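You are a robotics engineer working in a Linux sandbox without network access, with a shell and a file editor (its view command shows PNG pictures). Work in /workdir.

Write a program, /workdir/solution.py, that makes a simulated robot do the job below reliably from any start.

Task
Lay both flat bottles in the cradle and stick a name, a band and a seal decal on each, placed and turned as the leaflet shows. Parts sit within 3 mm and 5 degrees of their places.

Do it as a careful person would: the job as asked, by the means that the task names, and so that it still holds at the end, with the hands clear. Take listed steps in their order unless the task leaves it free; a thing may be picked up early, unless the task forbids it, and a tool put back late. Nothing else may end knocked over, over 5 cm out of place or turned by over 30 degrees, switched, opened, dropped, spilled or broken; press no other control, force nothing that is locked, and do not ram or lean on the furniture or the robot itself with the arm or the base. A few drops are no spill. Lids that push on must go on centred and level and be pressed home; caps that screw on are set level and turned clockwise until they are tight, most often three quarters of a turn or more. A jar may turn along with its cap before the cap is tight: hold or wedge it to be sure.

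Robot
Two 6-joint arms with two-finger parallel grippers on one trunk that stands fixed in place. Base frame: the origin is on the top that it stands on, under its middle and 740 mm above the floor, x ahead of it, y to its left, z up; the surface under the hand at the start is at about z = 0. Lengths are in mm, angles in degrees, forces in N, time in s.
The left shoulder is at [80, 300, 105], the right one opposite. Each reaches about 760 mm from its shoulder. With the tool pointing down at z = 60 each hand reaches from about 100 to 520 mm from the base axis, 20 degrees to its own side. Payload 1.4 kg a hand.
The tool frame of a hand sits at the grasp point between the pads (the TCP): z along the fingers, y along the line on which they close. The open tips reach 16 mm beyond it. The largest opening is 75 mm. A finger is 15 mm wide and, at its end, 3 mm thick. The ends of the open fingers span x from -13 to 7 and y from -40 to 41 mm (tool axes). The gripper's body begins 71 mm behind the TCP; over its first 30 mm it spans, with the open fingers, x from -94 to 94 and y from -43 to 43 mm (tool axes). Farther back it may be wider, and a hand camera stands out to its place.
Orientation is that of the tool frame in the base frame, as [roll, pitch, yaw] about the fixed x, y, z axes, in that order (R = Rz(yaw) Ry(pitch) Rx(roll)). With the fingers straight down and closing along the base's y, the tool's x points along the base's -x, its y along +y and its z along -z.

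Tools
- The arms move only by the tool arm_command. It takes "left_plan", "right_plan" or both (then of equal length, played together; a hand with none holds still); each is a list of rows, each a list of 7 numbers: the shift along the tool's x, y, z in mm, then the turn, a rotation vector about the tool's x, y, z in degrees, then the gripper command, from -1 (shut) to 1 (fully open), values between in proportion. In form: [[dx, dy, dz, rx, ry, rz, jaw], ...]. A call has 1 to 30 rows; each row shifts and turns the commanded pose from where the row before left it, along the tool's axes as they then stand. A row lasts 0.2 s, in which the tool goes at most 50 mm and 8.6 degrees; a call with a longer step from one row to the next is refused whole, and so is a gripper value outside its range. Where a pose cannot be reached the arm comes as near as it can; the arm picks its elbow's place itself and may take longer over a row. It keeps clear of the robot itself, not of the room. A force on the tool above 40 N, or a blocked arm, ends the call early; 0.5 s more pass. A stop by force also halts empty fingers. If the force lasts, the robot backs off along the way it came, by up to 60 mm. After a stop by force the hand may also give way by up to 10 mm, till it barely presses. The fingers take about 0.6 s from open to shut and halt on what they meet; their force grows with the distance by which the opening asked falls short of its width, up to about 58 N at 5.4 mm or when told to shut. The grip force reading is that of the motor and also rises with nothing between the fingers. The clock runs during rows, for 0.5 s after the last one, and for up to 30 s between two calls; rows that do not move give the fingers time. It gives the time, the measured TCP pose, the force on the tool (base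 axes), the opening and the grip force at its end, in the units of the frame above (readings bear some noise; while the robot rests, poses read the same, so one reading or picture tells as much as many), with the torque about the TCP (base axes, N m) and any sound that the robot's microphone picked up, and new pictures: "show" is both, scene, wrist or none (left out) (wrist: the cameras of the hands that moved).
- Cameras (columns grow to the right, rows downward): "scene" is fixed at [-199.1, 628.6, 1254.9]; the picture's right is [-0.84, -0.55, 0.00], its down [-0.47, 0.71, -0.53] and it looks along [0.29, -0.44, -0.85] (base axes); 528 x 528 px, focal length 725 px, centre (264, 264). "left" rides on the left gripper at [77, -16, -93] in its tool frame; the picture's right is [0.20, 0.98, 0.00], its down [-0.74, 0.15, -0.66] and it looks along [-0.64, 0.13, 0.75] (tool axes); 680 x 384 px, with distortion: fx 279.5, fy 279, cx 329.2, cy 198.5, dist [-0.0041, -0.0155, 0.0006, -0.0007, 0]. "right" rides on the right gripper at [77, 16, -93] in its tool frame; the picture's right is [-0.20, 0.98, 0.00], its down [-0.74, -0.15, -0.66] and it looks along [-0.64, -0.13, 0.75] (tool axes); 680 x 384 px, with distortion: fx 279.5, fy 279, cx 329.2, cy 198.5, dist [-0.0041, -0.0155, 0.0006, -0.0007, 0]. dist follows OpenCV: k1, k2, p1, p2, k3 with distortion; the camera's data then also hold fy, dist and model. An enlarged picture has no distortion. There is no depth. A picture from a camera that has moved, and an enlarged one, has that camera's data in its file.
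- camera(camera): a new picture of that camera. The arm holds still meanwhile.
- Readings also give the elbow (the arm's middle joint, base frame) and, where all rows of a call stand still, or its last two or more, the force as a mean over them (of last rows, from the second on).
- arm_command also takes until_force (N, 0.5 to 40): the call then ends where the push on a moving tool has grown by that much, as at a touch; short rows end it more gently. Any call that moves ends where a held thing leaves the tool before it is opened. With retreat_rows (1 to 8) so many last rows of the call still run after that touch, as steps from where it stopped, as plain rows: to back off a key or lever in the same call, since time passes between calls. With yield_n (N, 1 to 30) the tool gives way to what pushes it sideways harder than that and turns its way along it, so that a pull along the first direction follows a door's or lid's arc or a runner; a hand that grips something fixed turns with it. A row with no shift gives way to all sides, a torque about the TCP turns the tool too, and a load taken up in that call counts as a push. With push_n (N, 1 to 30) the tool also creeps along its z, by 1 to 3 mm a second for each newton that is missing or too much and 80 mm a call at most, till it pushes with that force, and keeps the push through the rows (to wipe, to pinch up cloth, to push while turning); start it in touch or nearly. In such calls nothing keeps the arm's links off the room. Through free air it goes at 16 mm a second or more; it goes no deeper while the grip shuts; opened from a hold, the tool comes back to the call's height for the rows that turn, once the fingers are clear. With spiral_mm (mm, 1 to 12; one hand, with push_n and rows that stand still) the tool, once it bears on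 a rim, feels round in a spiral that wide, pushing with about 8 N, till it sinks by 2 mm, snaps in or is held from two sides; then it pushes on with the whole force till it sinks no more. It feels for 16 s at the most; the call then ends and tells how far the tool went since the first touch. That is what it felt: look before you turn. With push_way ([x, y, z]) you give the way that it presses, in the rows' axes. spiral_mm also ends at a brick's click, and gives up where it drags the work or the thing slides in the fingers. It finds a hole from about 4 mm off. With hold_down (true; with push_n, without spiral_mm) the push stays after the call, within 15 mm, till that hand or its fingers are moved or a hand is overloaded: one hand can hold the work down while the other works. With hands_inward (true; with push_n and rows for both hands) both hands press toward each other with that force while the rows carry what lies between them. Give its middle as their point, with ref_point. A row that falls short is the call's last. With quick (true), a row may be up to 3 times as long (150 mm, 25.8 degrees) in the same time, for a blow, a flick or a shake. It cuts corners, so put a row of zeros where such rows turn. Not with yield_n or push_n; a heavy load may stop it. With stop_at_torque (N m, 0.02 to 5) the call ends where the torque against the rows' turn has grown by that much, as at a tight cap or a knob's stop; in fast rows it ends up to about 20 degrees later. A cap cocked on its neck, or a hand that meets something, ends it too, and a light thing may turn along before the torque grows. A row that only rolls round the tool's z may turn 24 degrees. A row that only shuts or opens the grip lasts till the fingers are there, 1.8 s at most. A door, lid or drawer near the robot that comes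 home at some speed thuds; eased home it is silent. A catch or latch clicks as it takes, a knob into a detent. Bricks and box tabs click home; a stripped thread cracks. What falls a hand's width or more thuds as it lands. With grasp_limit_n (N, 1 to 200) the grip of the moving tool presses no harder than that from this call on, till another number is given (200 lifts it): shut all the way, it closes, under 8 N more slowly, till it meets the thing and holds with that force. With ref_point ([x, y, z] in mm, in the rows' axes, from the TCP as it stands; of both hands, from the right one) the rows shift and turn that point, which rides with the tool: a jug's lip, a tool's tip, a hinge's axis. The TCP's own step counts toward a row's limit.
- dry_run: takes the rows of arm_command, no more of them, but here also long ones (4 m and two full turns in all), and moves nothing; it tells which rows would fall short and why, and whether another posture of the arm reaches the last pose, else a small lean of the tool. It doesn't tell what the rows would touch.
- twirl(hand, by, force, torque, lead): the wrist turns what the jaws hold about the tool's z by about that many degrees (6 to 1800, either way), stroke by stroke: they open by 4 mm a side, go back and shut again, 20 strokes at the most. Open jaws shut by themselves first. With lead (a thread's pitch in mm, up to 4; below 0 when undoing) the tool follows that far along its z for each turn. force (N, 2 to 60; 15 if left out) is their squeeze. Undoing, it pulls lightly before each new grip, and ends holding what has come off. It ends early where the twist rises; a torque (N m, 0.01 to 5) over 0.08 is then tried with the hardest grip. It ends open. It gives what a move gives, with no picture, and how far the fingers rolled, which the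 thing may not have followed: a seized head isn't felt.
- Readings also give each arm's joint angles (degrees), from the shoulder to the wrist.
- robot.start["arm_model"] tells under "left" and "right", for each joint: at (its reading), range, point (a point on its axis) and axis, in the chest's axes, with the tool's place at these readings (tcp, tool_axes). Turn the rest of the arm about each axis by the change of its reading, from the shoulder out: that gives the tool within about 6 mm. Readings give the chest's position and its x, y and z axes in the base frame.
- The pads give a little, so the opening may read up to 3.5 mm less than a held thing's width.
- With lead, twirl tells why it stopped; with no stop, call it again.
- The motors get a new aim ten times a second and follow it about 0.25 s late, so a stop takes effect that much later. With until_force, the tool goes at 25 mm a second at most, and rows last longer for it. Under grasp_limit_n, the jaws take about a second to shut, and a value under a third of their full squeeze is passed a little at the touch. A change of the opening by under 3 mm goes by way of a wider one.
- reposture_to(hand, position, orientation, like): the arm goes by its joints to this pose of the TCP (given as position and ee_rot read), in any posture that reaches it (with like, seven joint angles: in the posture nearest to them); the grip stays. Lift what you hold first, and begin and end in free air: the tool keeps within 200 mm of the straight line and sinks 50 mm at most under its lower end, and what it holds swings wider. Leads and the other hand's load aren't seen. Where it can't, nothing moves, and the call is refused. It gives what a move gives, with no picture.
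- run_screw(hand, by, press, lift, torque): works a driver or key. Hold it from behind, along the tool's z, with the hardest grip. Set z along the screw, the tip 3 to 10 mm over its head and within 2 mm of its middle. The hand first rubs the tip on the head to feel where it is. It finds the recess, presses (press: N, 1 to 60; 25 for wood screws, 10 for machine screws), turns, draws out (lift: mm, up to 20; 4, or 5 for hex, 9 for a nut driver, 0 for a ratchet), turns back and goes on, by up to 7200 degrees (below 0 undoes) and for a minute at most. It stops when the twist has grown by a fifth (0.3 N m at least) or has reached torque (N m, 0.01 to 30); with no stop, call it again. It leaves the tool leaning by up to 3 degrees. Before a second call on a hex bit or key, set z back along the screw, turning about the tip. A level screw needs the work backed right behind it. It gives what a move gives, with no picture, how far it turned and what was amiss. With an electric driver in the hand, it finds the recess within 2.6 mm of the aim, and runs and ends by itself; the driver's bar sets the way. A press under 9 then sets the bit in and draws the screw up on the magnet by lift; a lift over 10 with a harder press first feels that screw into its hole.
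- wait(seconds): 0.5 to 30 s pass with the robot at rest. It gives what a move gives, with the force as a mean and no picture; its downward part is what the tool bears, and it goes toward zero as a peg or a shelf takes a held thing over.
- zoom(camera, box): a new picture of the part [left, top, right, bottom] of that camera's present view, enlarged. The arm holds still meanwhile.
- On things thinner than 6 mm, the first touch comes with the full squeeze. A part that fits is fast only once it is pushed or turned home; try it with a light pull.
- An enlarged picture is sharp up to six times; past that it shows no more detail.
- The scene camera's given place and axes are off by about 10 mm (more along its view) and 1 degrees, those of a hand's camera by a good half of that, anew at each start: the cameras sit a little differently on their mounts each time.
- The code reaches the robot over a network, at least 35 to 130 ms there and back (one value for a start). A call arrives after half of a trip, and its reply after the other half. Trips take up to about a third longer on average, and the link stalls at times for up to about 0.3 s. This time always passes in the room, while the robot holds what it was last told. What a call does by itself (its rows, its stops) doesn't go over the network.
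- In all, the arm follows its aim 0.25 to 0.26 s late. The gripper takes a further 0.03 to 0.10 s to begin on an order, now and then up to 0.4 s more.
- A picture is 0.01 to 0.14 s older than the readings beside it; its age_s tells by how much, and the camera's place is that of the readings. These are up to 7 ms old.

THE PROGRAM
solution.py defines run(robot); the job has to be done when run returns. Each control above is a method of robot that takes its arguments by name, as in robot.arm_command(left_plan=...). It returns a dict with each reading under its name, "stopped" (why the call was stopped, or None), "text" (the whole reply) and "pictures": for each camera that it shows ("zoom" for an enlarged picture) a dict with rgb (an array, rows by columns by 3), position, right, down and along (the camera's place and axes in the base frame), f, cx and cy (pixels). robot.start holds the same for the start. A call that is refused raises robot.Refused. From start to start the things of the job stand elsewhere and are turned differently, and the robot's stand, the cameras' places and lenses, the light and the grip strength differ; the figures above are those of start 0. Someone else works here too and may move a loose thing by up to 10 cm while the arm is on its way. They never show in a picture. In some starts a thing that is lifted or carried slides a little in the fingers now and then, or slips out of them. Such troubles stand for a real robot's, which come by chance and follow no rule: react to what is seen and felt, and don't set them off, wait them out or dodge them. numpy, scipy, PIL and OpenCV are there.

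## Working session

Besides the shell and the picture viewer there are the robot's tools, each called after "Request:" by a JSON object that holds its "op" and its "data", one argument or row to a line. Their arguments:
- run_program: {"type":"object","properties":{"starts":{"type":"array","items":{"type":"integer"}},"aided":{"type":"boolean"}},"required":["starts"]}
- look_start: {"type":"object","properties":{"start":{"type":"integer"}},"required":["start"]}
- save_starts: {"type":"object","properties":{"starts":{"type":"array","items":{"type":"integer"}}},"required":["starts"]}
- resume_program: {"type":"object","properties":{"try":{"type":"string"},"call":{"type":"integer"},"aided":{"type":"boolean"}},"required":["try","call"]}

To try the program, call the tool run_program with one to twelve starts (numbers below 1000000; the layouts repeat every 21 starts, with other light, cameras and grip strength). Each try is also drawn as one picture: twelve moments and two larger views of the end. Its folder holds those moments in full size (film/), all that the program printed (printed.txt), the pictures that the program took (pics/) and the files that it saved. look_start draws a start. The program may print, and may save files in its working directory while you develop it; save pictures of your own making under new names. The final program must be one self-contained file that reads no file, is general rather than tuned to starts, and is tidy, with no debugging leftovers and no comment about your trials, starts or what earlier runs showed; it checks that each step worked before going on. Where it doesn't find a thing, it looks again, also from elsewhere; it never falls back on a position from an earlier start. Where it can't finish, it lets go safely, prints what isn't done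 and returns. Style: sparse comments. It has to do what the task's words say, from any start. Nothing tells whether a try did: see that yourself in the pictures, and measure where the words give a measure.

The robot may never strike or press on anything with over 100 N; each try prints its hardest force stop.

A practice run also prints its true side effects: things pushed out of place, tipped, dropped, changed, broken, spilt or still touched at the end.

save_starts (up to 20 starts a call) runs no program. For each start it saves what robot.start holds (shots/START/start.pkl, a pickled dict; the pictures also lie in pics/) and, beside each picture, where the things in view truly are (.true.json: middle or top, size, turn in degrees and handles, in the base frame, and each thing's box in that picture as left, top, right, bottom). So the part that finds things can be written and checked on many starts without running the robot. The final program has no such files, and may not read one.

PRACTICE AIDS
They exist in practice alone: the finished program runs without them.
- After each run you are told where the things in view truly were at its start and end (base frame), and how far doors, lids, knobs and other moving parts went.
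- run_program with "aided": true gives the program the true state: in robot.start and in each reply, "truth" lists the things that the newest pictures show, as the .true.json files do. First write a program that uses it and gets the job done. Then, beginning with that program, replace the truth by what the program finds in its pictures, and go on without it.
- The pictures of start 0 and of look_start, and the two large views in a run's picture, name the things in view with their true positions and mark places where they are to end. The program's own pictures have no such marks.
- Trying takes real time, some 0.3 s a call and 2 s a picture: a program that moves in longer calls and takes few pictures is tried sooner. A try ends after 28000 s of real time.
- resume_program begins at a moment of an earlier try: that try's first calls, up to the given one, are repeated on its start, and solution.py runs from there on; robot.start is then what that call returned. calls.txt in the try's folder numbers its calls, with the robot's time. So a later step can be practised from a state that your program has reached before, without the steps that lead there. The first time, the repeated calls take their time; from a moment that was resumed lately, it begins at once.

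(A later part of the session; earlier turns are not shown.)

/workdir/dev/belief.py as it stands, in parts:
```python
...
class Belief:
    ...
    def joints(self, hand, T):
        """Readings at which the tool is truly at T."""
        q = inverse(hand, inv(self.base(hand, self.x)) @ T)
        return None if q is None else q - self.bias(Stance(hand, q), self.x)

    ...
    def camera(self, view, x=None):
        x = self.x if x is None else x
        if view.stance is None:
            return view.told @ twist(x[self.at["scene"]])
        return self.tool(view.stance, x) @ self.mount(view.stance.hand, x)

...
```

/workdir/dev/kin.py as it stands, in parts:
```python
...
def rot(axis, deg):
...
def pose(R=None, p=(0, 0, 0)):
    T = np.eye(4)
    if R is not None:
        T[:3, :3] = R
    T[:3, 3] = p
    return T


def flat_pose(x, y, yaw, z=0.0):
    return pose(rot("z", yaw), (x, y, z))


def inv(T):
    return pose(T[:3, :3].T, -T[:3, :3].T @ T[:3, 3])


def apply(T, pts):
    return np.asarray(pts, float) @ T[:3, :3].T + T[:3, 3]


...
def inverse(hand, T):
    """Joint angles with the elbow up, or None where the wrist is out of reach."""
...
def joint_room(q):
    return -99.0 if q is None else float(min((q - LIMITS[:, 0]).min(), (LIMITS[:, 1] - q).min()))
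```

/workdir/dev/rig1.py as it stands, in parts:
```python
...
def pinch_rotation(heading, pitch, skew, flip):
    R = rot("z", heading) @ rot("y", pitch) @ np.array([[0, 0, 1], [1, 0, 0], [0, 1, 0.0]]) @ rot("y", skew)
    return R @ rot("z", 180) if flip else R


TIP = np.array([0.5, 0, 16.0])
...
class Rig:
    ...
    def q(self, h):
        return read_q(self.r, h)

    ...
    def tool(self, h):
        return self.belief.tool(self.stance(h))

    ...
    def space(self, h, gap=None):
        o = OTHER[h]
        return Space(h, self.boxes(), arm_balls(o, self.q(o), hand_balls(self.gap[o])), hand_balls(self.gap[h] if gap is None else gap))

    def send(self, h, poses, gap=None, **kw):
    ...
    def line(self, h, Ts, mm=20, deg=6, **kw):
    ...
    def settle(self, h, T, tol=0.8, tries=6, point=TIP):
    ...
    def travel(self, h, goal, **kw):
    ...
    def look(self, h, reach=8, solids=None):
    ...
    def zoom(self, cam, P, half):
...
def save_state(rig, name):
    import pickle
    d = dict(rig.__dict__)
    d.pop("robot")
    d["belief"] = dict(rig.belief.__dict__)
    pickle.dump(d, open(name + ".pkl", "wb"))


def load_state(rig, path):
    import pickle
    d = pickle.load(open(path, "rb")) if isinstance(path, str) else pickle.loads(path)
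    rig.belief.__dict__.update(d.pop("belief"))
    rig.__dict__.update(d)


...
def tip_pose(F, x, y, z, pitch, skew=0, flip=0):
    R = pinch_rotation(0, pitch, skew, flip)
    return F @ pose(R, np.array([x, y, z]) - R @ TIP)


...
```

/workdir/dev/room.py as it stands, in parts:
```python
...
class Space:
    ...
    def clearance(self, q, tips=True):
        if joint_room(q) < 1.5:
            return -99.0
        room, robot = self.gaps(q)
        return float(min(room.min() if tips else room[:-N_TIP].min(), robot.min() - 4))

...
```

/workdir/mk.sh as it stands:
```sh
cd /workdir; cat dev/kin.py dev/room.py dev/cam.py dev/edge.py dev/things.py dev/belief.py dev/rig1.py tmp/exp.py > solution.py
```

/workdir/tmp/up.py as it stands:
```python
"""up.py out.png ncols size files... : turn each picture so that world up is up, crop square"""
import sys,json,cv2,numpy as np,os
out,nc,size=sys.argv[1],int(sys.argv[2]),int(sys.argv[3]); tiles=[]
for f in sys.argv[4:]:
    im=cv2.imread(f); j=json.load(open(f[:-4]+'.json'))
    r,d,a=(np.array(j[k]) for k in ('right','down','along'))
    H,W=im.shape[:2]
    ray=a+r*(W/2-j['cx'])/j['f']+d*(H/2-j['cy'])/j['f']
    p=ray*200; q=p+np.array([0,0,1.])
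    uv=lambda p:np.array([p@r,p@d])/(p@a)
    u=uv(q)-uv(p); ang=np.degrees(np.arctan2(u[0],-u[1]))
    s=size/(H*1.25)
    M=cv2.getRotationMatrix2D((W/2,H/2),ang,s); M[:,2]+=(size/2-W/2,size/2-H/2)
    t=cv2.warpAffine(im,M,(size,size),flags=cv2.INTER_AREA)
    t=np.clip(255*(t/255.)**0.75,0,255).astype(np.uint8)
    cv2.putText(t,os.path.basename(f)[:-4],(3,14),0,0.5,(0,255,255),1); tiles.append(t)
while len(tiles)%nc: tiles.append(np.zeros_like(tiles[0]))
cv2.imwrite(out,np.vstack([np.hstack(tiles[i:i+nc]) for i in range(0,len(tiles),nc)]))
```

Request:
{"op": "resume_program", "data": {
  "try": "015_start4",
  "call": 144,
  "aided": true
}}

```text
start 4: the program ran to its end; ended at 165 s after 33 calls; force stops 0; side effects: dc name is still touched; picture: runs/016_start4/film.png
truly, at the start (base frame, mm): flat red bottle middle [314.0, 345.0, 17.0], turned -78.0 degrees; band decal middle [194.0, 223.0, 75.0], turned -4.0 degrees; name decal middle [197.0, 182.0, 75.0], turned -94.0 degrees; blue seal decal middle [187.0, 138.0, 75.0], turned -4.0 degrees; flat red bottle middle [270.0, -455.0, 17.0], turned -71.0 degrees; band decal middle [266.0, -183.0, 75.0], turned -7.0 degrees; name decal middle [267.0, -225.0, 75.0], turned -97.0 degrees; green seal decal middle [255.0, -269.0, 75.0], turned -7.0 degrees; decal feeder middle [299.0, -232.0, 38.0], turned -97.0 degrees; name decal carton middle [560.0, -390.0, 35.0], turned -87.0 degrees; decal feeder middle [229.0, 176.0, 38.0], turned -94.0 degrees; leaflet middle [512.0, -58.0, 133.0], turned -87.0 degrees; decal squeegee middle [315.0, -60.0, 30.0], turned -90.0 degrees; seal decal carton middle [550.0, -565.0, 35.0], turned -95.0 degrees
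truly, at the end (base frame, mm): flat red bottle middle [170.0, 7.0, 43.0], turned -90.0 degrees; band decal middle [194.0, 223.0, 75.0], turned -4.0 degrees; name decal middle [169.0, 8.0, 108.0], turned -91.0 degrees; blue seal decal middle [187.0, 138.0, 75.0], turned -4.0 degrees; flat red bottle middle [169.0, -128.0, 43.0], turned -90.0 degrees; name decal middle [267.0, -225.0, 75.0], turned -97.0 degrees; green seal decal middle [255.0, -269.0, 75.0], turned -7.0 degrees; decal squeegee middle [315.0, -60.0, 30.0], turned -90.0 degrees; decal feeder middle [229.0, 176.0, 38.0], turned -94.0 degrees; decal feeder middle [299.0, -232.0, 38.0], turned -97.0 degrees; leaflet middle [512.0, -58.0, 133.0], turned -87.0 degrees
[([151.0, 10.0, 69.0], -90.0), ([267.0, -225.0, 75.0], -97.0)] [-33.84   1.29  65.89] [0.8, 0.8, -0.5]
  settle 1 [1.9 0.6 0.2]
[([145.0, 8.0, 69.0], -91.0), ([267.0, -225.0, 75.0], -97.0)] [-39.88  -0.56  65.83] [1.0, -0.3, 0.4]
  settle 1 [-0.7 -0.8  0.7]
[([147.0, 13.0, 69.0], -91.0), ([267.0, -225.0, 75.0], -97.0)] [-37.33   4.82  65.27] [-0.7, -1.2, 0.3]
  settle 1 [-0.1 -2.6 -1.2]
[([149.0, 11.0, 70.0], -90.0), ([267.0, -225.0, 75.0], -97.0)] [-34.9    2.58  67.16] [-0.5, 2.6, 0.2]
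  settle 1 [ 0.3 -0.7  0.3]
[([152.0, 9.0, 74.0], -90.0), ([267.0, -225.0, 75.0], -97.0)] [-32.26   0.7   74.66] [-0.2, 2.9, 0.0]
  settle 1 [-0.1 -0.4  0.3]
[([155.0, 8.0, 79.0], -91.0), ([267.0, -225.0, 75.0], -97.0)] [-26.94   0.38  84.72] [-0.7, -0.8, -0.5]
  settle 1 [ 0.2 -0.6 -0.7]
[([158.0, 9.0, 84.0], -91.0), ([267.0, -225.0, 75.0], -97.0)] [-19.21   0.61  95.66] [0.3, -1.1, -0.3]
  settle 1 [ 0.4  0.5 -0.1]
[([165.0, 7.0, 91.0], -90.0), ([267.0, -225.0, 75.0], -97.0)] [ -9.38  -0.5  104.06] [-0.4, 2.0, -0.3]
  settle 1 [-0.6  0.1  0.6]
[([169.0, 8.0, 98.0], -91.0), ([267.0, -225.0, 75.0], -97.0)] [ -4.41  -0.06 111.36] [0.0, 0.5, -0.4]
  settle 1 [0.  0.1 0.5]
[([169.0, 8.0, 108.0], -91.0), ([267.0, -225.0, 75.0], -97.0)] [ -5.02  -0.09 121.47] [-0.4, -0.7, -0.4]
```

```bash
cd /workdir/runs/016_start4/pics; python3 /workdir/tmp/up.py /workdir/tmp/a.png 4 400 $(ls *zoom.png | tail -11)
```

```text
(no output)
```

View /workdir/tmp/a.png

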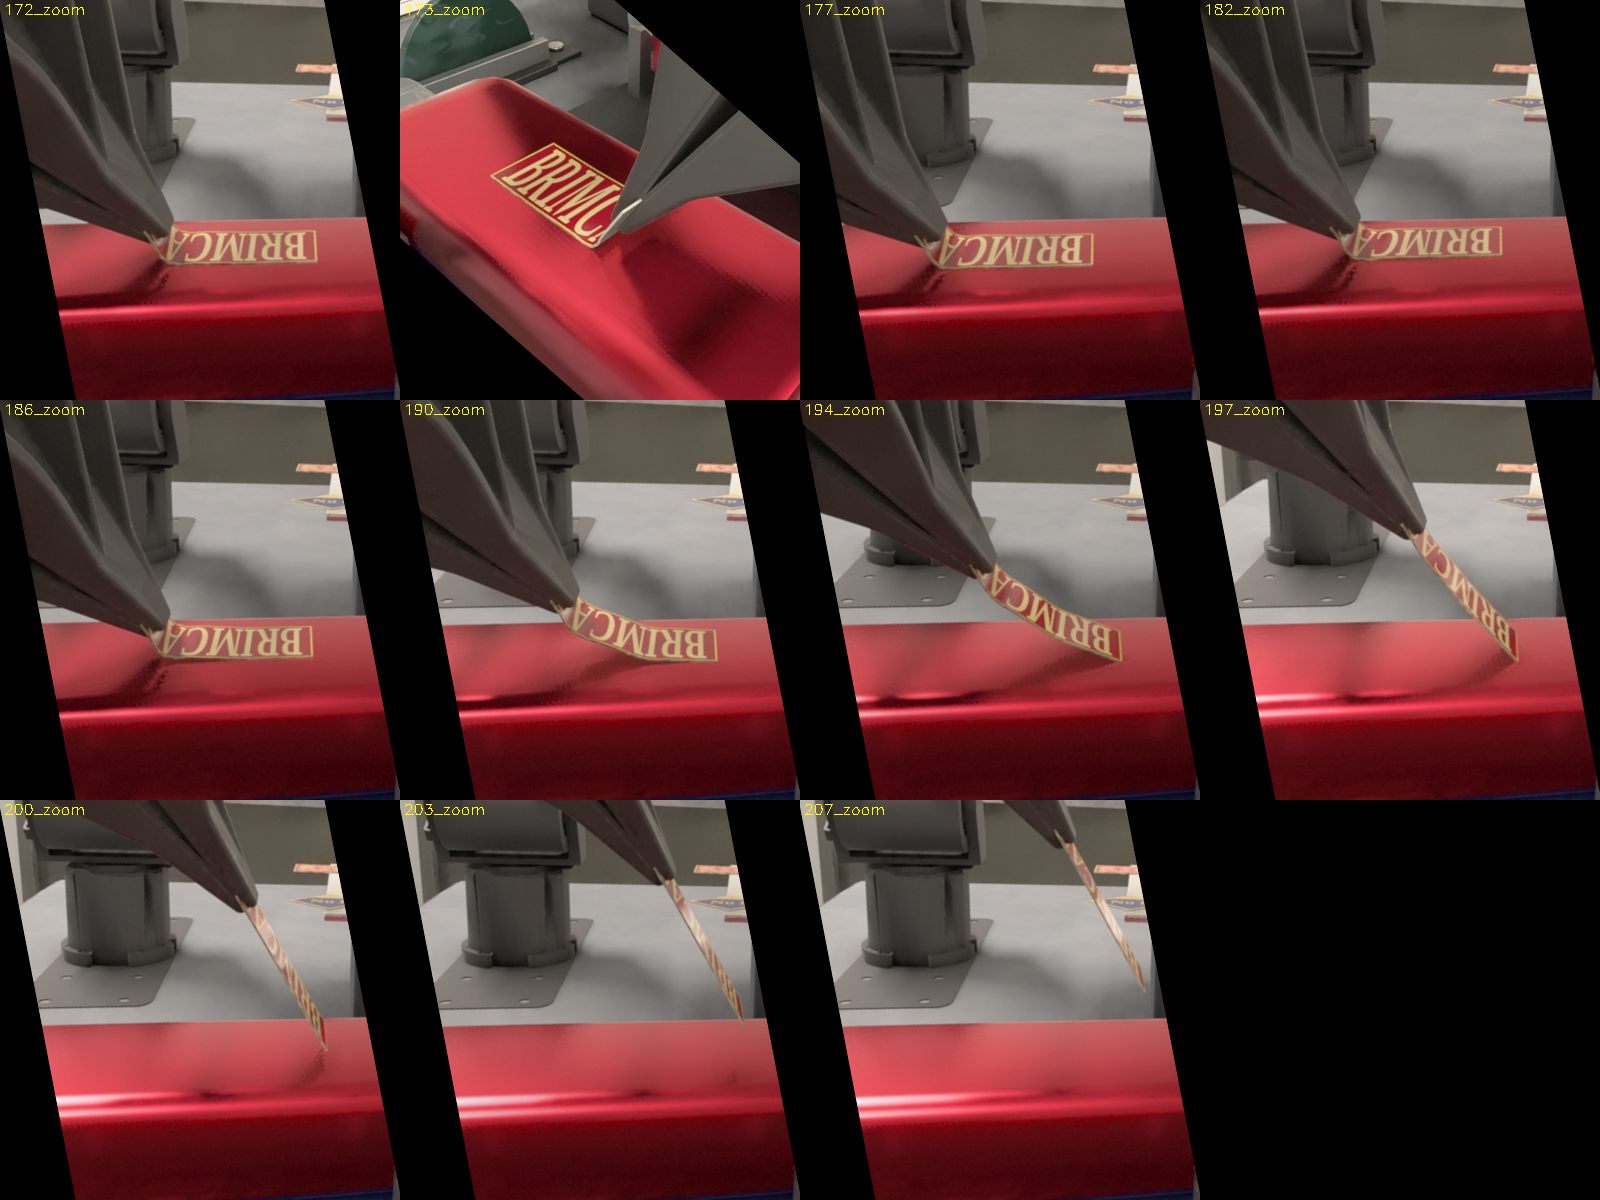

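```bash
cd /workdir && cat > tmp/exp.py <<'EOF'
def run(robot):
    np.set_printoptions(precision=2,suppress=True,linewidth=170)
    rig=Rig(robot); load_state(rig,'/workdir/runs/015_start4/s6.pkl'); B=rig.belief
    h,o='left','right'
    F=flat_pose(167.5,8,0); al=60; sa,ca=math.sin(math.radians(al)),math.cos(math.radians(al)); L=46
    P=lambda x,z,y=0: tip_pose(F,x,y,z,al)
    tg=apply(F,(-22,0,76))
    home=inverse(o,rig.cmd[o])
    rig.send(o,[rig.cmd[o]],gap=0)
    best=None; sp=rig.space(o)
    for head in range(60,240,20):
        for a in (60,70,80):
            for roll in range(0,360,30):
                R=pinch_rotation(head,a,0,0)@rot('z',roll)
                T=pose(R,apply(F,(3,0,61))-R@TIP); q=B.joints(o,T)
                if q is None: continue
                c=sp.clearance(q,False)
                if best is None or c>best[0]: best=c,T,head,a,roll
    print(best); T=best[1]; up=lambda z: pose(None,(0,0,z))@T
    rig.travel(o,B.joints(o,up(35))); rig.line(o,up(6),mm=8); rig.settle(o,up(6)); rig.zoom(h,tg-(0,0,12),40)
    for z in (3,1,-1,-3,-5,-7,-9):
        r=rig.line(o,up(z),mm=2); print(z,apply(inv(F)@rig.tool(o),TIP),r[o+'_ft_force'])
    rig.zoom(h,tg-(0,0,12),40)
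    rig.line(o,up(35),mm=6); rig.travel(o,home); rig.look(o)
    save_state(rig,'s7')
    def Z():
        r=rig.zoom(o,tg,45)
        print([(t['centre'],t['yaw']) for t in r['truth'] if ('name d' in t['name'] or 'bottle' in t['name']) and t['centre'][1]>-50], apply(inv(F)@rig.tool(h),TIP), rig.r[h+'_ft_force'])
    x=9-L+2
    Z()
    for p in ((x+3,75,0),(x+8,85,0),(x+16,92,0),(x+26,98,0),(x+34,102,0),(x+38,108,0),(x+40,116,0),(x+40,126,0)):
        rig.line(h,P(*p),mm=2); Z()
EOF
sh mk.sh
```

```text
(no output)
```

Request:
{"op": "resume_program", "data": {
  "try": "015_start4",
  "call": 144,
  "aided": true
}}

```text
start 4: the program ran to its end; ended at 177 s after 38 calls; force stops 0; side effects: dc name is still touched; picture: runs/017_start4/film.png
truly, at the start (base frame, mm): flat red bottle middle [314.0, 345.0, 17.0], turned -78.0 degrees; band decal middle [194.0, 223.0, 75.0], turned -4.0 degrees; name decal middle [197.0, 182.0, 75.0], turned -94.0 degrees; blue seal decal middle [187.0, 138.0, 75.0], turned -4.0 degrees; flat red bottle middle [270.0, -455.0, 17.0], turned -71.0 degrees; band decal middle [266.0, -183.0, 75.0], turned -7.0 degrees; name decal middle [267.0, -225.0, 75.0], turned -97.0 degrees; green seal decal middle [255.0, -269.0, 75.0], turned -7.0 degrees; decal feeder middle [299.0, -232.0, 38.0], turned -97.0 degrees; name decal carton middle [560.0, -390.0, 35.0], turned -87.0 degrees; decal feeder middle [229.0, 176.0, 38.0], turned -94.0 degrees; leaflet middle [512.0, -58.0, 133.0], turned -87.0 degrees; decal squeegee middle [315.0, -60.0, 30.0], turned -90.0 degrees; seal decal carton middle [550.0, -565.0, 35.0], turned -95.0 degrees
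truly, at the end (base frame, mm): flat red bottle middle [167.0, 8.0, 43.0], turned -90.0 degrees; band decal middle [194.0, 223.0, 75.0], turned -4.0 degrees; name decal middle [178.0, 8.0, 107.0], turned -90.0 degrees; blue seal decal middle [187.0, 138.0, 75.0], turned -4.0 degrees; flat red bottle middle [169.0, -128.0, 43.0], turned -90.0 degrees; band decal middle [266.0, -183.0, 75.0], turned -7.0 degrees; name decal middle [267.0, -225.0, 75.0], turned -97.0 degrees; green seal decal middle [255.0, -269.0, 75.0], turned -7.0 degrees; decal squeegee middle [315.0, -60.0, 30.0], turned -90.0 degrees; decal feeder middle [229.0, 176.0, 38.0], turned -94.0 degrees; decal feeder middle [299.0, -232.0, 38.0], turned -97.0 degrees; leaflet middle [512.0, -58.0, 133.0], turned -87.0 degrees
(33.78442822996203, array([[ -0.  ,  -0.94,  -0.34, 175.97],
       [ -1.  ,   0.  ,   0.  ,   8.5 ],
       [  0.  ,   0.34,  -0.94,  76.04],
       [  0.  ,   0.  ,   0.  ,   1.  ]]), 180, 70, 0)
  settle 5 [-3.2  4.4  5. ]
3 [ 3.28  8.61 67.04] [-0.9, -1.2, -0.5]
1 [ 3.42  8.85 66.13] [-0.9, -1.0, 1.3]
-1 [ 3.42  8.96 66.14] [-0.3, -0.8, 0.7]
-3 [ 3.58  9.21 65.45] [0.3, 0.8, -0.2]
-5 [ 3.25  9.2  64.19] [0.4, -0.4, 0.7]
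-7 [ 2.94  8.99 61.88] [0.1, -0.1, 0.4]
-9 [ 2.83  9.1  61.04] [-1.2, -0.2, 1.7]
look right {'cradle': [35, 189], ('feeder', 'left'): [11, 18]} 0.0 [-0.1  0.   0.1]
[([167.0, 8.0, 43.0], -90.0), ([150.0, 9.0, 70.0], -90.0)] [-34.6    0.65  66.75] [1.1, 0.9, -0.6]
[([167.0, 8.0, 43.0], -90.0), ([150.0, 9.0, 71.0], -90.0)] [-33.72   1.47  68.71] [-0.1, 0.2, -0.3]
[([167.0, 8.0, 43.0], -90.0), ([156.0, 9.0, 75.0], -90.0)] [-26.79   1.26  77.8 ] [-0.1, 0.4, -0.7]
[([167.0, 8.0, 43.0], -90.0), ([161.0, 9.0, 79.0], -90.0)] [-19.77   0.6   84.59] [-1.0, -0.2, 0.0]
[([167.0, 8.0, 43.0], -90.0), ([169.0, 9.0, 83.0], -90.0)] [-10.01   1.14  91.93] [-0.2, 0.0, 0.3]
[([167.0, 8.0, 43.0], -90.0), ([175.0, 10.0, 84.0], -90.0)] [-1.77  2.5  95.69] [-1.4, -0.2, -0.5]
[([167.0, 8.0, 43.0], -90.0), ([175.0, 9.0, 88.0], -90.0)] [  1.42   1.42 101.18] [0.1, -0.2, -1.1]
[([167.0, 8.0, 43.0], -90.0), ([177.0, 8.0, 97.0], -90.0)] [  3.38  -0.16 109.81] [0.2, 0.2, -0.7]
[([167.0, 8.0, 43.0], -90.0), ([178.0, 8.0, 107.0], -90.0)] [  4.22  -0.19 120.31] [0.7, -1.1, -0.7]
```

```bash
cd /workdir/runs/017_start4/pics; python3 /workdir/tmp/up.py /workdir/tmp/a.png 4 400 $(ls *zoom.png | tail -11)
```

```text
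(no output)
```

View /workdir/tmp/a.png

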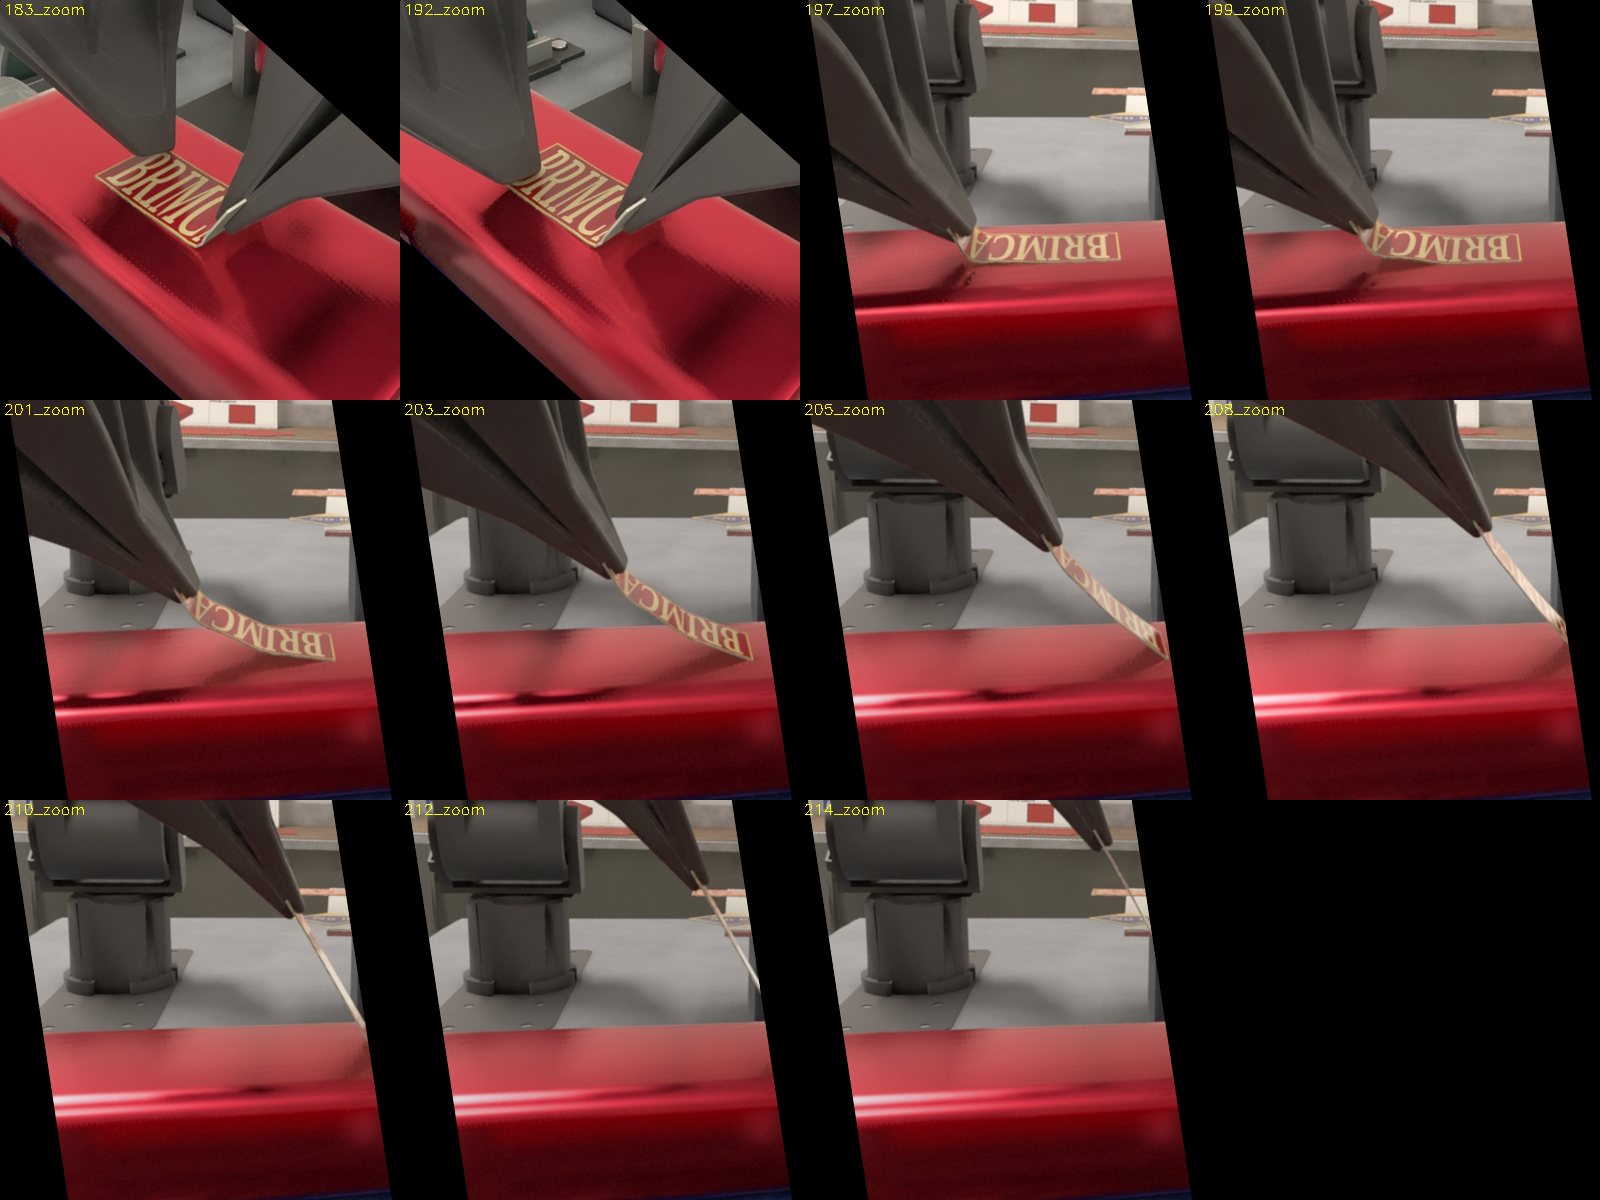

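```bash
cd /workdir && cat > tmp/exp.py <<'EOF'
def run(robot):
    np.set_printoptions(precision=2,suppress=True,linewidth=170)
    rig=Rig(robot); load_state(rig,'/workdir/runs/015_start4/s6.pkl'); B=rig.belief
    h,o='left','right'
    F=flat_pose(167.5,8,0)
    send=rig.send
    def loud(hh,*a,**k):
        r=send(hh,*a,**k); print('lag',inverse(hh,rig.cmd[hh])-rig.q(hh),'q',rig.q(hh),{k:v for k,v in r.items() if not k.startswith(('left','right','chest','t')) and k!='pictures'},r['text'][:160].replace('\n',' | ')); return r
    rig.send=loud
    print(rig.send(o,[rig.cmd[o]],gap=0)['text'])
    R=pinch_rotation(180,70,0,0); T=pose(R,apply(F,(3,0,61))-R@TIP); up=lambda z: pose(None,(0,0,z))@T
    print(rig.travel(o,B.joints(o,up(35)))['text']); print(rig.line(o,up(6),mm=8)['text']); rig.settle(o,up(6))
EOF
sh mk.sh
```

```text
(no output)
```

Request:
{"op": "resume_program", "data": {
  "try": "015_start4",
  "call": 144,
  "aided": false
}}

```text
start 4: the program ran to its end; ended at 151 s after 9 calls; force stops 0; side effects: dc name is still touched; picture: runs/018_start4/film.png
truly, at the start (base frame, mm): flat red bottle middle [314.0, 345.0, 17.0], turned -78.0 degrees; band decal middle [194.0, 223.0, 75.0], turned -4.0 degrees; name decal middle [197.0, 182.0, 75.0], turned -94.0 degrees; blue seal decal middle [187.0, 138.0, 75.0], turned -4.0 degrees; flat red bottle middle [270.0, -455.0, 17.0], turned -71.0 degrees; band decal middle [266.0, -183.0, 75.0], turned -7.0 degrees; name decal middle [267.0, -225.0, 75.0], turned -97.0 degrees; green seal decal middle [255.0, -269.0, 75.0], turned -7.0 degrees; decal feeder middle [299.0, -232.0, 38.0], turned -97.0 degrees; name decal carton middle [560.0, -390.0, 35.0], turned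 -87.0 degrees; decal feeder middle [229.0, 176.0, 38.0], turned -94.0 degrees; leaflet middle [512.0, -58.0, 133.0], turned -87.0 degrees; decal squeegee middle [315.0, -60.0, 30.0], turned -90.0 degrees; seal decal carton middle [550.0, -565.0, 35.0], turned -95.0 degrees
truly, at the end (base frame, mm): flat red bottle middle [167.0, 8.0, 43.0], turned -90.0 degrees; band decal middle [194.0, 223.0, 75.0], turned -4.0 degrees; name decal middle [151.0, 9.0, 70.0], turned -91.0 degrees; blue seal decal middle [187.0, 138.0, 75.0], turned -4.0 degrees; flat red bottle middle [169.0, -128.0, 43.0], turned -90.0 degrees; band decal middle [266.0, -183.0, 75.0], turned -7.0 degrees; name decal middle [267.0, -225.0, 75.0], turned -97.0 degrees; green seal decal middle [255.0, -269.0, 75.0], turned -7.0 degrees; decal squeegee middle [315.0, -60.0, 30.0], turned -90.0 degrees; decal feeder middle [229.0, 176.0, 38.0], turned -94.0 degrees; decal feeder middle [299.0, -232.0, 38.0], turned -97.0 degrees; leaflet middle [512.0, -58.0, 133.0], turned -87.0 degrees
rce: [2.0, 1.0, 0.2] | left_moment: [-0.03, 0.03, 0.0] | left_finger_gap: 0.0 | 
t: 144.8
left_position: [123.8, 5.3, 86.3]
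left_ee_rot: [151.9, -1.2, 87.4]
left_ft_force: [2.0, 1.0, 0.2]
left_moment: [-0.03, 0.03, 0.0]
left_finger_gap: 0.0
left_gripper_force: 48.7
left_joint angles: [92.8, 16.1, 0.0, 99.7, 65.5, 118.1, 0.2]
left_elbow: [55.0, 207.0, 359.0]
right_position: [185.2, 11.4, 94.9]
right_ee_rot: [158.6, 4.1, -87.6]
right_ft_force: [0.3, -0.5, 0.5]
right_moment: [-0.04, 0.02, 0.03]
right_finger_gap: 0.0
right_gripper_force: 38.5
right_joint angles: [62.0, 29.7, 0.0, 76.0, 82.1, 69.6, -32.6]
right_elbow: [131.0, -167.0, 334.0]
right joints allow a turn about the tool's z of: [160.0, -80.0]
chest position: [-0.0, -0.1, 105.1]
chest axes: [[1.0, 0.0, 0.0], [0.0, 1.0, 0.0], [0.0, 0.0, 1.0]]
lag [ 0.92  0.86 -2.02  3.08  4.08  0.01] q [ 60.42  26.89  82.4   76.29  69.22 -33.38] {'stopped': None} t: 145.8 | left_position: [123.8, 5.3, 86.3] | left_ee_rot: [151.9, -1.2, 87.4] | left_ft_force: [1.9, 1.6, 0.0] | left_moment: [0.02, 0.01, 0.0] | left_finger_gap: 0.0 | l
lag [ 1.43  0.6  -1.78  2.87  4.11  0.46] q [ 60.69  24.37  85.8   72.88  69.19 -32.71] {'stopped': None} t: 146.8 | left_position: [123.8, 5.3, 86.4] | left_ee_rot: [151.9, -1.2, 87.4] | left_ft_force: [1.5, 1.4, -0.1] | left_moment: [-0.02, 0.0, 0.01] | left_finger_gap: 0.0
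lag [ 1.37  0.91 -2.51  3.74  3.77  0.47] q [ 61.24  21.7   89.5   72.3   69.53 -32.18] {'stopped': None} t: 147.7 | left_position: [123.8, 5.3, 86.4] | left_ee_rot: [151.9, -1.2, 87.4] | left_ft_force: [1.1, 1.6, -0.2] | left_moment: [0.01, 0.03, 0.02] | left_finger_gap: 0.0
lag [ 1.44  2.64 -3.63  4.84  3.76  0.58] q [ 61.29  21.92  86.93  72.88  69.54 -32.17] {'stopped': None} t: 148.7 | left_position: [123.9, 5.3, 86.5] | left_ee_rot: [151.9, -1.2, 87.4] | left_ft_force: [1.7, 2.0, -0.2] | left_moment: [-0.01, 0.01, 0.0] | left_finger_gap: 0.0
lag [ 1.09  2.67 -0.9   2.16  3.6  -0.3 ] q [ 61.7   21.89  89.2   69.21  69.7  -31.21] {'stopped': None} t: 149.6 | left_position: [123.9, 5.3, 86.5] | left_ee_rot: [151.9, -1.2, 87.4] | left_ft_force: [1.1, 1.7, -1.5] | left_moment: [-0.01, 0.03, 0.02] | left_finger_gap: 0.
lag [ 0.76  0.66 -2.43  4.12  3.7  -0.51] q [ 60.42  19.68  92.17  68.32  69.6  -31.35] {'stopped': None} t: 150.6 | left_position: [123.7, 5.1, 86.4] | left_ee_rot: [151.9, -1.2, 87.3] | left_ft_force: [0.7, 0.7, 0.1] | left_moment: [-0.02, 0.03, -0.02] | left_finger_gap: 0.
  settle 5 [-2.7  5.8  5.5]
```

```bash
cd /workdir && head -50 runs/018_start4/printed.txt | cut -c1-330
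```

```text
lag [-0.2   0.12  0.01  0.59 -0.33 -0.34] q [ 26.52  11.12 116.6   64.08  22.26 -26.56] {'stopped': None} t: 140.7 | left_position: [123.8, 5.4, 86.1] | left_ee_rot: [152.0, -1.2, 87.4] | left_ft_force: [2.3, 1.3, 0.4] | left_mean force: [1.33, 1.52, -0.37] | left_moment: [-0
t: 140.7
left_position: [123.8, 5.4, 86.1]
left_ee_rot: [152.0, -1.2, 87.4]
left_ft_force: [2.3, 1.3, 0.4]
left_mean force: [1.33, 1.52, -0.37]
left_moment: [-0.04, 0.05, 0.0]
left_finger_gap: 0.0
left_gripper_force: 48.6
left_joint angles: [92.7, 16.1, 0.0, 99.7, 65.4, 118.0, 0.2]
left_elbow: [55.9, 207.3, 359.0]
right_position: [201.4, -65.6, 117.8]
right_ee_rot: [112.3, 12.8, -143.5]
right_ft_force: [1.0, -0.5, 0.4]
right_mean force: [-0.29, 0.28, -0.13]
right_moment: [-0.02, 0.0, 0.06]
right_finger_gap: 0.0
right_gripper_force: 38.5
right_joint angles: [26.5, 11.1, 0.0, 116.6, 64.1, 22.3, -26.6]
right_elbow: [124.0, -268.1, 364.0]
right joints allow a turn about the tool's z of: [150.0, -90.0]
chest position: [-0.0, -0.1, 105.1]
chest axes: [[1.0, 0.0, 0.0], [0.0, 1.0, 0.0], [0.0, 0.0, 1.0]]
lag [ 1.41  2.79 -3.69  4.46  3.71  0.5 ] q [ 61.79  29.51  71.06  87.22  69.59 -32.81] {'stopped': None} t: 143.5 | left_position: [123.8, 5.3, 86.3] | left_ee_rot: [151.9, -1.2, 87.4] | left_ft_force: [2.4, 2.7, -0.4] | left_moment: [-0.02, 0.04, 0.03] | left_finger_gap: 0.
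t: 143.5
left_position: [123.8, 5.3, 86.3]
left_ee_rot: [151.9, -1.2, 87.4]
left_ft_force: [2.4, 2.7, -0.4]
left_moment: [-0.02, 0.04, 0.03]
left_finger_gap: 0.0
left_gripper_force: 48.9
left_joint angles: [92.8, 16.1, 0.0, 99.7, 65.4, 118.1, 0.2]
left_elbow: [55.0, 207.0, 359.0]
right_position: [186.0, 10.3, 117.9]
right_ee_rot: [158.6, 4.2, -87.6]
right_ft_force: [-0.9, -2.4, -0.1]
right_moment: [0.04, -0.01, -0.01]
right_finger_gap: 0.0
right_gripper_force: 37.9
right_joint angles: [61.8, 29.5, 0.0, 71.1, 87.2, 69.6, -32.8]
right_elbow: [131.0, -167.9, 335.0]
right hand out of reach, approached as far as the arm can: row 10 (row 10: joint 4 at its end (1 is at the shoulder); short by 4.0 mm and 5.0 degrees)
right joints allow a turn about the tool's z of: [160.0, -80.0]
chest position: [-0.0, -0.1, 105.1]
chest axes: [[1.0, 0.0, 0.0], [0.0, 1.0, 0.0], [0.0, 0.0, 1.0]]
lag [ 1.29  2.52 -1.89  2.92  3.69  0.36] q [ 61.99  29.69  76.02  82.1   69.61 -32.6 ] {'stopped': None} t: 144.8 | left_position: [123.8, 5.3, 86.3] | left_ee_rot: [151.9, -1.2, 87.4] | left_ft_force: [2.0, 1.0, 0.2] | left_moment: [-0.03, 0.03, 0.0] | left_finger_gap: 0.0 | 
t: 144.8
left_position: [123.8, 5.3, 86.3]
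left_ee_rot: [151.9, -1.2, 87.4]
left_ft_force: [2.0, 1.0, 0.2]
```

```bash
cd /workdir && cat > tmp/exp.py <<'EOF'
def run(robot):
    np.set_printoptions(precision=2,suppress=True,linewidth=170)
    rig=Rig(robot); load_state(rig,'/workdir/runs/015_start4/s6.pkl'); B=rig.belief
    h,o='left','right'
    F=flat_pose(167.5,8,0); al=60; sa,ca=math.sin(math.radians(al)),math.cos(math.radians(al)); L=46
    P=lambda x,z,y=0: tip_pose(F,x,y,z,al)
    tg=apply(F,(-22,0,76))
    home=inverse(o,rig.cmd[o])
    rig.send(o,[rig.cmd[o]],gap=0)
    best=None; sp=rig.space(o)
    for head in range(60,240,20):
        for a in (60,70,80):
            for roll in range(0,360,30):
                R=pinch_rotation(head,a,0,0)@rot('z',roll)
                T=pose(R,apply(F,(3,0,61))-R@TIP); q=B.joints(o,T)
                if min(joint_room(B.joints(o,pose(None,(0,0,z))@T)) for z in (-20,0,35))<8: continue
                c=sp.clearance(q,False)
                if best is None or c>best[0]: best=c,T,head,a,roll
    print(best); T=best[1]; up=lambda z: pose(None,(0,0,z))@T
    rig.travel(o,B.joints(o,up(35))); rig.line(o,up(6),mm=8); rig.settle(o,up(6)); rig.zoom(h,tg-(0,0,12),40)
    log=[]
    for z in (0,-4,-8,-12,-16,-20):
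        rig.line(o,up(z),mm=2); r=rig.send(o,[rig.cmd[o]]*3); print(z,apply(inv(F)@rig.tool(o),TIP),r[o+'_mean force'],r[o+'_moment'],inverse(o,rig.cmd[o])-rig.q(o))
        log.append((rig.q(o),inverse(o,rig.cmd[o]),r[o+'_mean force'],r[o+'_moment']))
    import pickle; pickle.dump(log,open('press.pkl','wb'))
    rig.zoom(h,tg-(0,0,12),40)
    rig.line(o,up(35),mm=6); rig.travel(o,home); rig.look(o)
    save_state(rig,'s7')
    def Z():
        r=rig.zoom(o,tg,45)
        print([(t['centre'],t['yaw']) for t in r['truth'] if ('name d' in t['name'] or 'bottle' in t['name']) and t['centre'][1]>-50], apply(inv(F)@rig.tool(h),TIP), rig.r[h+'_ft_force'])
    x=9-L+2
    Z()
    for p in ((x+3,80,0),(x+8,90,0),(x+16,97,0),(x+24,103,0),(x+30,108,0),(x+32,115,0),(x+32,125,0),(x+32,140,0)):
        rig.line(h,P(*p),mm=2); Z()
EOF
sh mk.sh
```

```text
(no output)
```

Request:
{"op": "resume_program", "data": {
  "try": "015_start4",
  "call": 144,
  "aided": true
}}

```text
start 4: the program ran to its end; ended at 178 s after 38 calls; force stops 0; side effects: dc name is still touched; picture: runs/019_start4/film.png
truly, at the start (base frame, mm): flat red bottle middle [314.0, 345.0, 17.0], turned -78.0 degrees; band decal middle [194.0, 223.0, 75.0], turned -4.0 degrees; name decal middle [197.0, 182.0, 75.0], turned -94.0 degrees; blue seal decal middle [187.0, 138.0, 75.0], turned -4.0 degrees; flat red bottle middle [270.0, -455.0, 17.0], turned -71.0 degrees; band decal middle [266.0, -183.0, 75.0], turned -7.0 degrees; name decal middle [267.0, -225.0, 75.0], turned -97.0 degrees; green seal decal middle [255.0, -269.0, 75.0], turned -7.0 degrees; decal feeder middle [299.0, -232.0, 38.0], turned -97.0 degrees; name decal carton middle [560.0, -390.0, 35.0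], turned -87.0 degrees; decal feeder middle [229.0, 176.0, 38.0], turned -94.0 degrees; leaflet middle [512.0, -58.0, 133.0], turned -87.0 degrees; decal squeegee middle [315.0, -60.0, 30.0], turned -90.0 degrees; seal decal carton middle [550.0, -565.0, 35.0], turned -95.0 degrees
truly, at the end (base frame, mm): flat red bottle middle [167.0, 8.0, 43.0], turned -90.0 degrees; band decal middle [194.0, 223.0, 75.0], turned -4.0 degrees; name decal middle [172.0, 7.0, 122.0], turned -90.0 degrees; blue seal decal middle [187.0, 138.0, 75.0], turned -4.0 degrees; flat red bottle middle [169.0, -128.0, 43.0], turned -90.0 degrees; band decal middle [266.0, -183.0, 75.0], turned -7.0 degrees; name decal middle [267.0, -225.0, 75.0], turned -97.0 degrees; green seal decal middle [255.0, -269.0, 75.0], turned -7.0 degrees; decal squeegee middle [315.0, -60.0, 30.0], turned -90.0 degrees; decal feeder middle [299.0, -232.0, 38.0], turned -97.0 degrees; decal feeder middle [229.0, 176.0, 38.0], turned -94.0 degrees; leaflet middle [512.0, -58.0, 133.0], turned -87.0 degrees
(31.22770144257889, array([[ -0.22,  -0.9 ,  -0.38, 176.74],
       [ -0.94,   0.1 ,   0.32,   3.33],
       [ -0.25,   0.43,  -0.87,  74.98],
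       [  0.  ,   0.  ,   0.  ,   1.  ]]), 140, 60, 330)
  settle 1 [ 0.2 -0.  -0.1]
0 [ 1.96  0.14 66.64] [0.01, -0.15, 0.42] [-0.02, 0.01, 0.02] [ 0.04  0.47  0.41 -0.65  0.33 -0.07]
-4 [ 2.45  0.42 63.56] [-0.02, -0.14, 0.3] [0.01, 0.02, 0.0] [ 0.06  0.61  0.45 -0.63  0.32 -0.05]
-8 [ 2.78  0.92 62.17] [1.09, 0.58, 4.18] [-0.05, 0.0, 0.02] [ 0.07  0.63  1.03 -1.21  0.32 -0.1 ]
-12 [ 2.56  1.01 61.95] [2.48, -0.18, 7.87] [-0.03, 0.01, 0.02] [ 0.08  0.83  1.62 -1.97  0.37 -0.2 ]
-16 [ 2.56  1.26 61.92] [2.62, 0.11, 9.45] [-0.09, 0.03, 0.01] [ 0.2   1.04  2.14 -2.67  0.72 -0.34]
-20 [ 2.56  1.44 61.74] [3.73, -0.57, 11.74] [-0.07, 0.04, 0.06] [ 0.42  1.33  2.49 -3.22  1.18 -0.44]
look right {'cradle': [44, 222], ('feeder', 'left'): [19, 22]} 0.3 [-0.4  0.   0.2]
[([167.0, 8.0, 43.0], -90.0), ([151.0, 9.0, 70.0], -90.0)] [-34.33   0.74  66.78] [0.5, 1.5, -0.5]
[([167.0, 8.0, 43.0], -90.0), ([151.0, 9.0, 73.0], -90.0)] [-31.88   1.15  73.6 ] [-1.8, 1.1, -0.5]
[([167.0, 8.0, 43.0], -90.0), ([155.0, 9.0, 78.0], -90.0)] [-26.08   1.18  83.14] [-0.8, 0.2, -1.1]
[([167.0, 8.0, 43.0], -90.0), ([160.0, 8.0, 82.0], -90.0)] [-18.78   0.17  91.21] [-0.8, 0.3, -0.5]
[([167.0, 8.0, 43.0], -90.0), ([165.0, 9.0, 85.0], -90.0)] [-11.54   1.28  96.14] [-0.1, -0.1, -1.4]
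[([167.0, 8.0, 43.0], -90.0), ([169.0, 9.0, 88.0], -90.0)] [ -5.18   1.66 101.65] [0.2, -0.6, -1.3]
[([167.0, 8.0, 43.0], -90.0), ([171.0, 9.0, 95.0], -90.0)] [ -2.83   2.04 108.85] [-0.2, 0.6, -0.9]
[([167.0, 8.0, 43.0], -90.0), ([172.0, 8.0, 106.0], -90.0)] [ -1.53   0.74 119.27] [-0.4, 0.3, -0.7]
[([167.0, 8.0, 43.0], -90.0), ([172.0, 7.0, 122.0], -90.0)] [ -1.4    0.31 135.5 ] [-0.1, 0.4, -1.1]
```

```bash
cd /workdir/runs/019_start4/pics; python3 /workdir/tmp/up.py /workdir/tmp/a.png 4 400 $(ls *zoom.png | tail -11)
```

```text
(no output)
```

View /workdir/tmp/a.png

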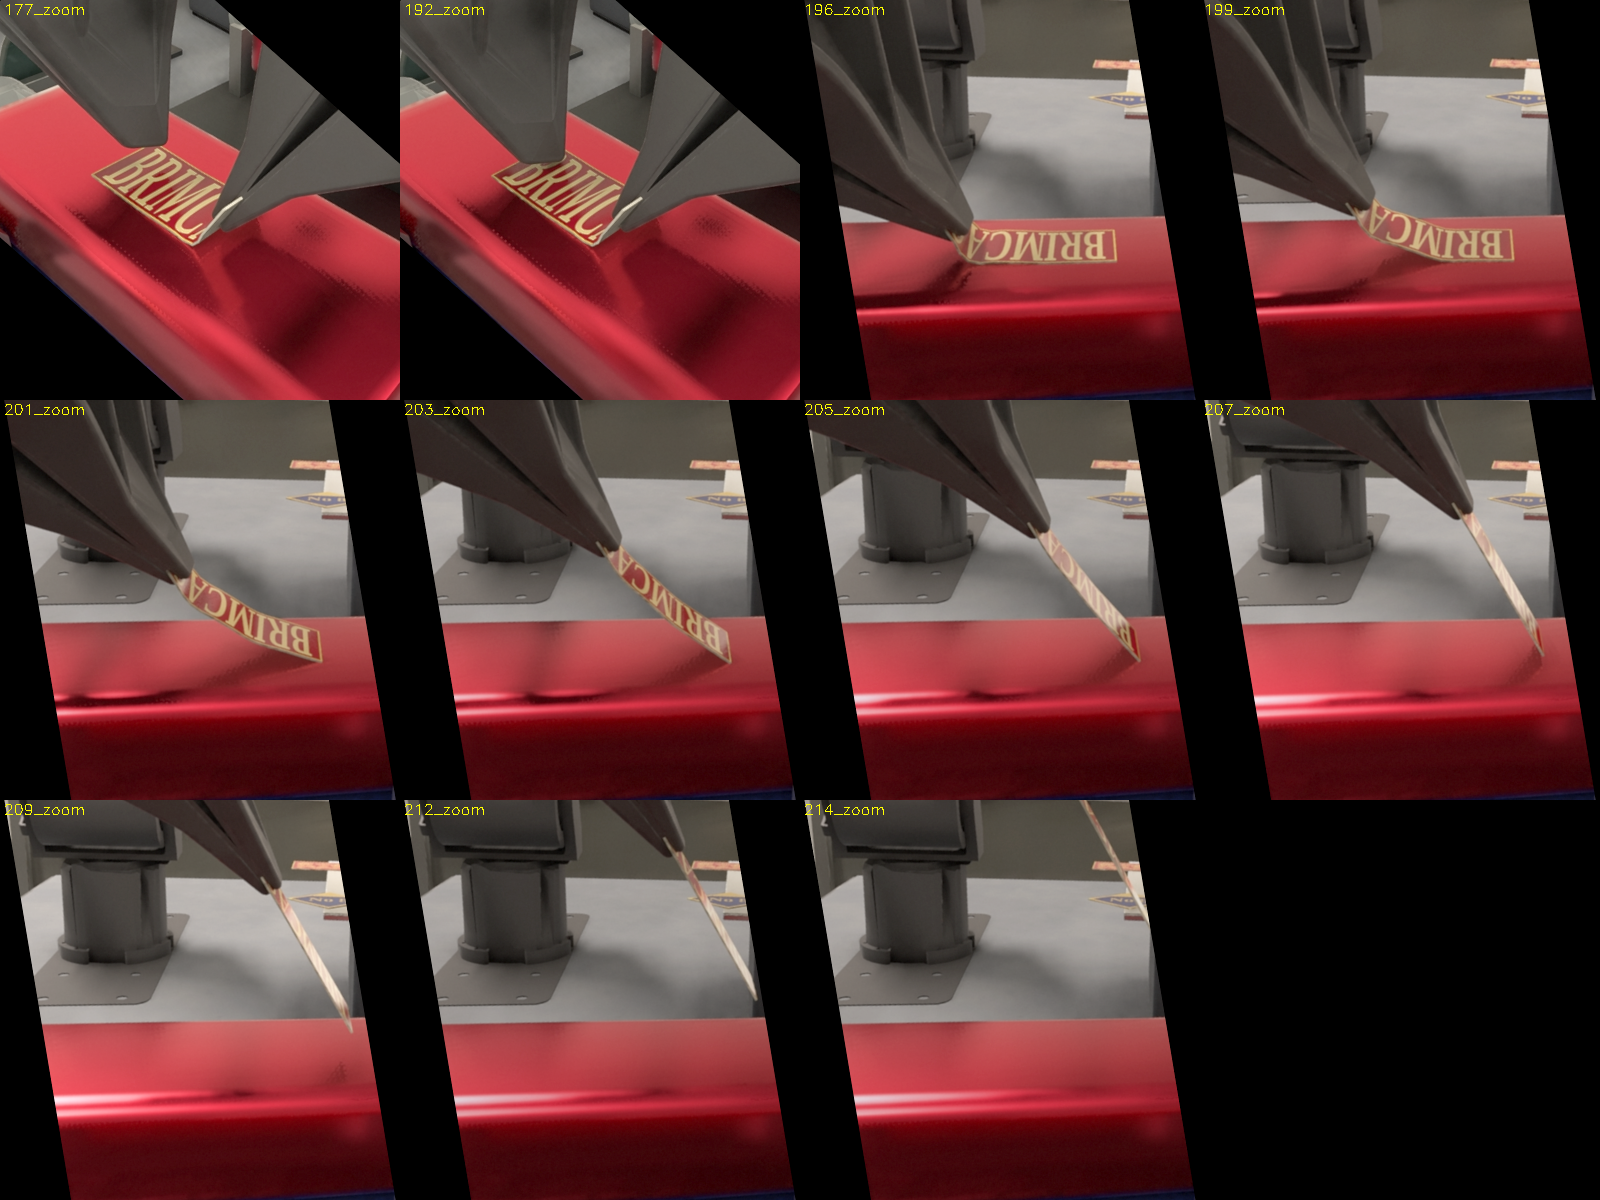

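```bash
cd /workdir && cat > tmp/flip.py <<'EOF'
def flip_test(rig,h,F):
    B=rig.belief; robot=rig.robot
    def say(tag):
        r=robot.camera(camera=h); t2=robot.camera(camera='scene')['truth']
        print(tag,[(t['name'],t['centre'],t['yaw']) for t in r['truth']+t2 if ('decal' in t['name'] or 'bottle' in t['name']) and abs(t['centre'][1]-F[1,3])<90 and t['centre'][0]<300], rig.r[h+'_finger_gap'])
        return r
    R=rot('z',180)@rot('x',180)
    G=lambda z,a=0,x=0: F@pose(rot('y',a)@R,(30+x,0,z))
    rig.line(h,pose(None,(0,0,40))@rig.tool(h),gap=75)
    rig.travel(h,B.joints(h,G(110))); print([t for t in say('before')['truth'] if 'name d' in t['name']])
    rig.line(h,G(75)); rig.settle(h,G(75)); rig.line(h,G(54),mm=6); rig.settle(h,G(54),tol=1.5,tries=2)
    rig.send(h,[rig.cmd[h]]*2,gap=0); rig.line(h,G(230),mm=12); say('up')
    for a in (-30,-60,-90,-110):
        print(joint_room(B.joints(h,G(300,a,120))))
        rig.line(h,G(300,a,120)); say(a)
EOF
cat tmp/flip.py > tmp/exp.py; cat >> tmp/exp.py <<'EOF'
def run(robot):
    np.set_printoptions(precision=2,suppress=True,linewidth=170)
    rig=Rig(robot); load_state(rig,'/workdir/runs/015_start4/s7.pkl'); B=rig.belief
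    rig.travel('right',np.array([0,10,90,70,90,0.]))
    flip_test(rig,'left',flat_pose(167.5,8,0))
EOF
sh mk.sh
```

```text
(no output)
```

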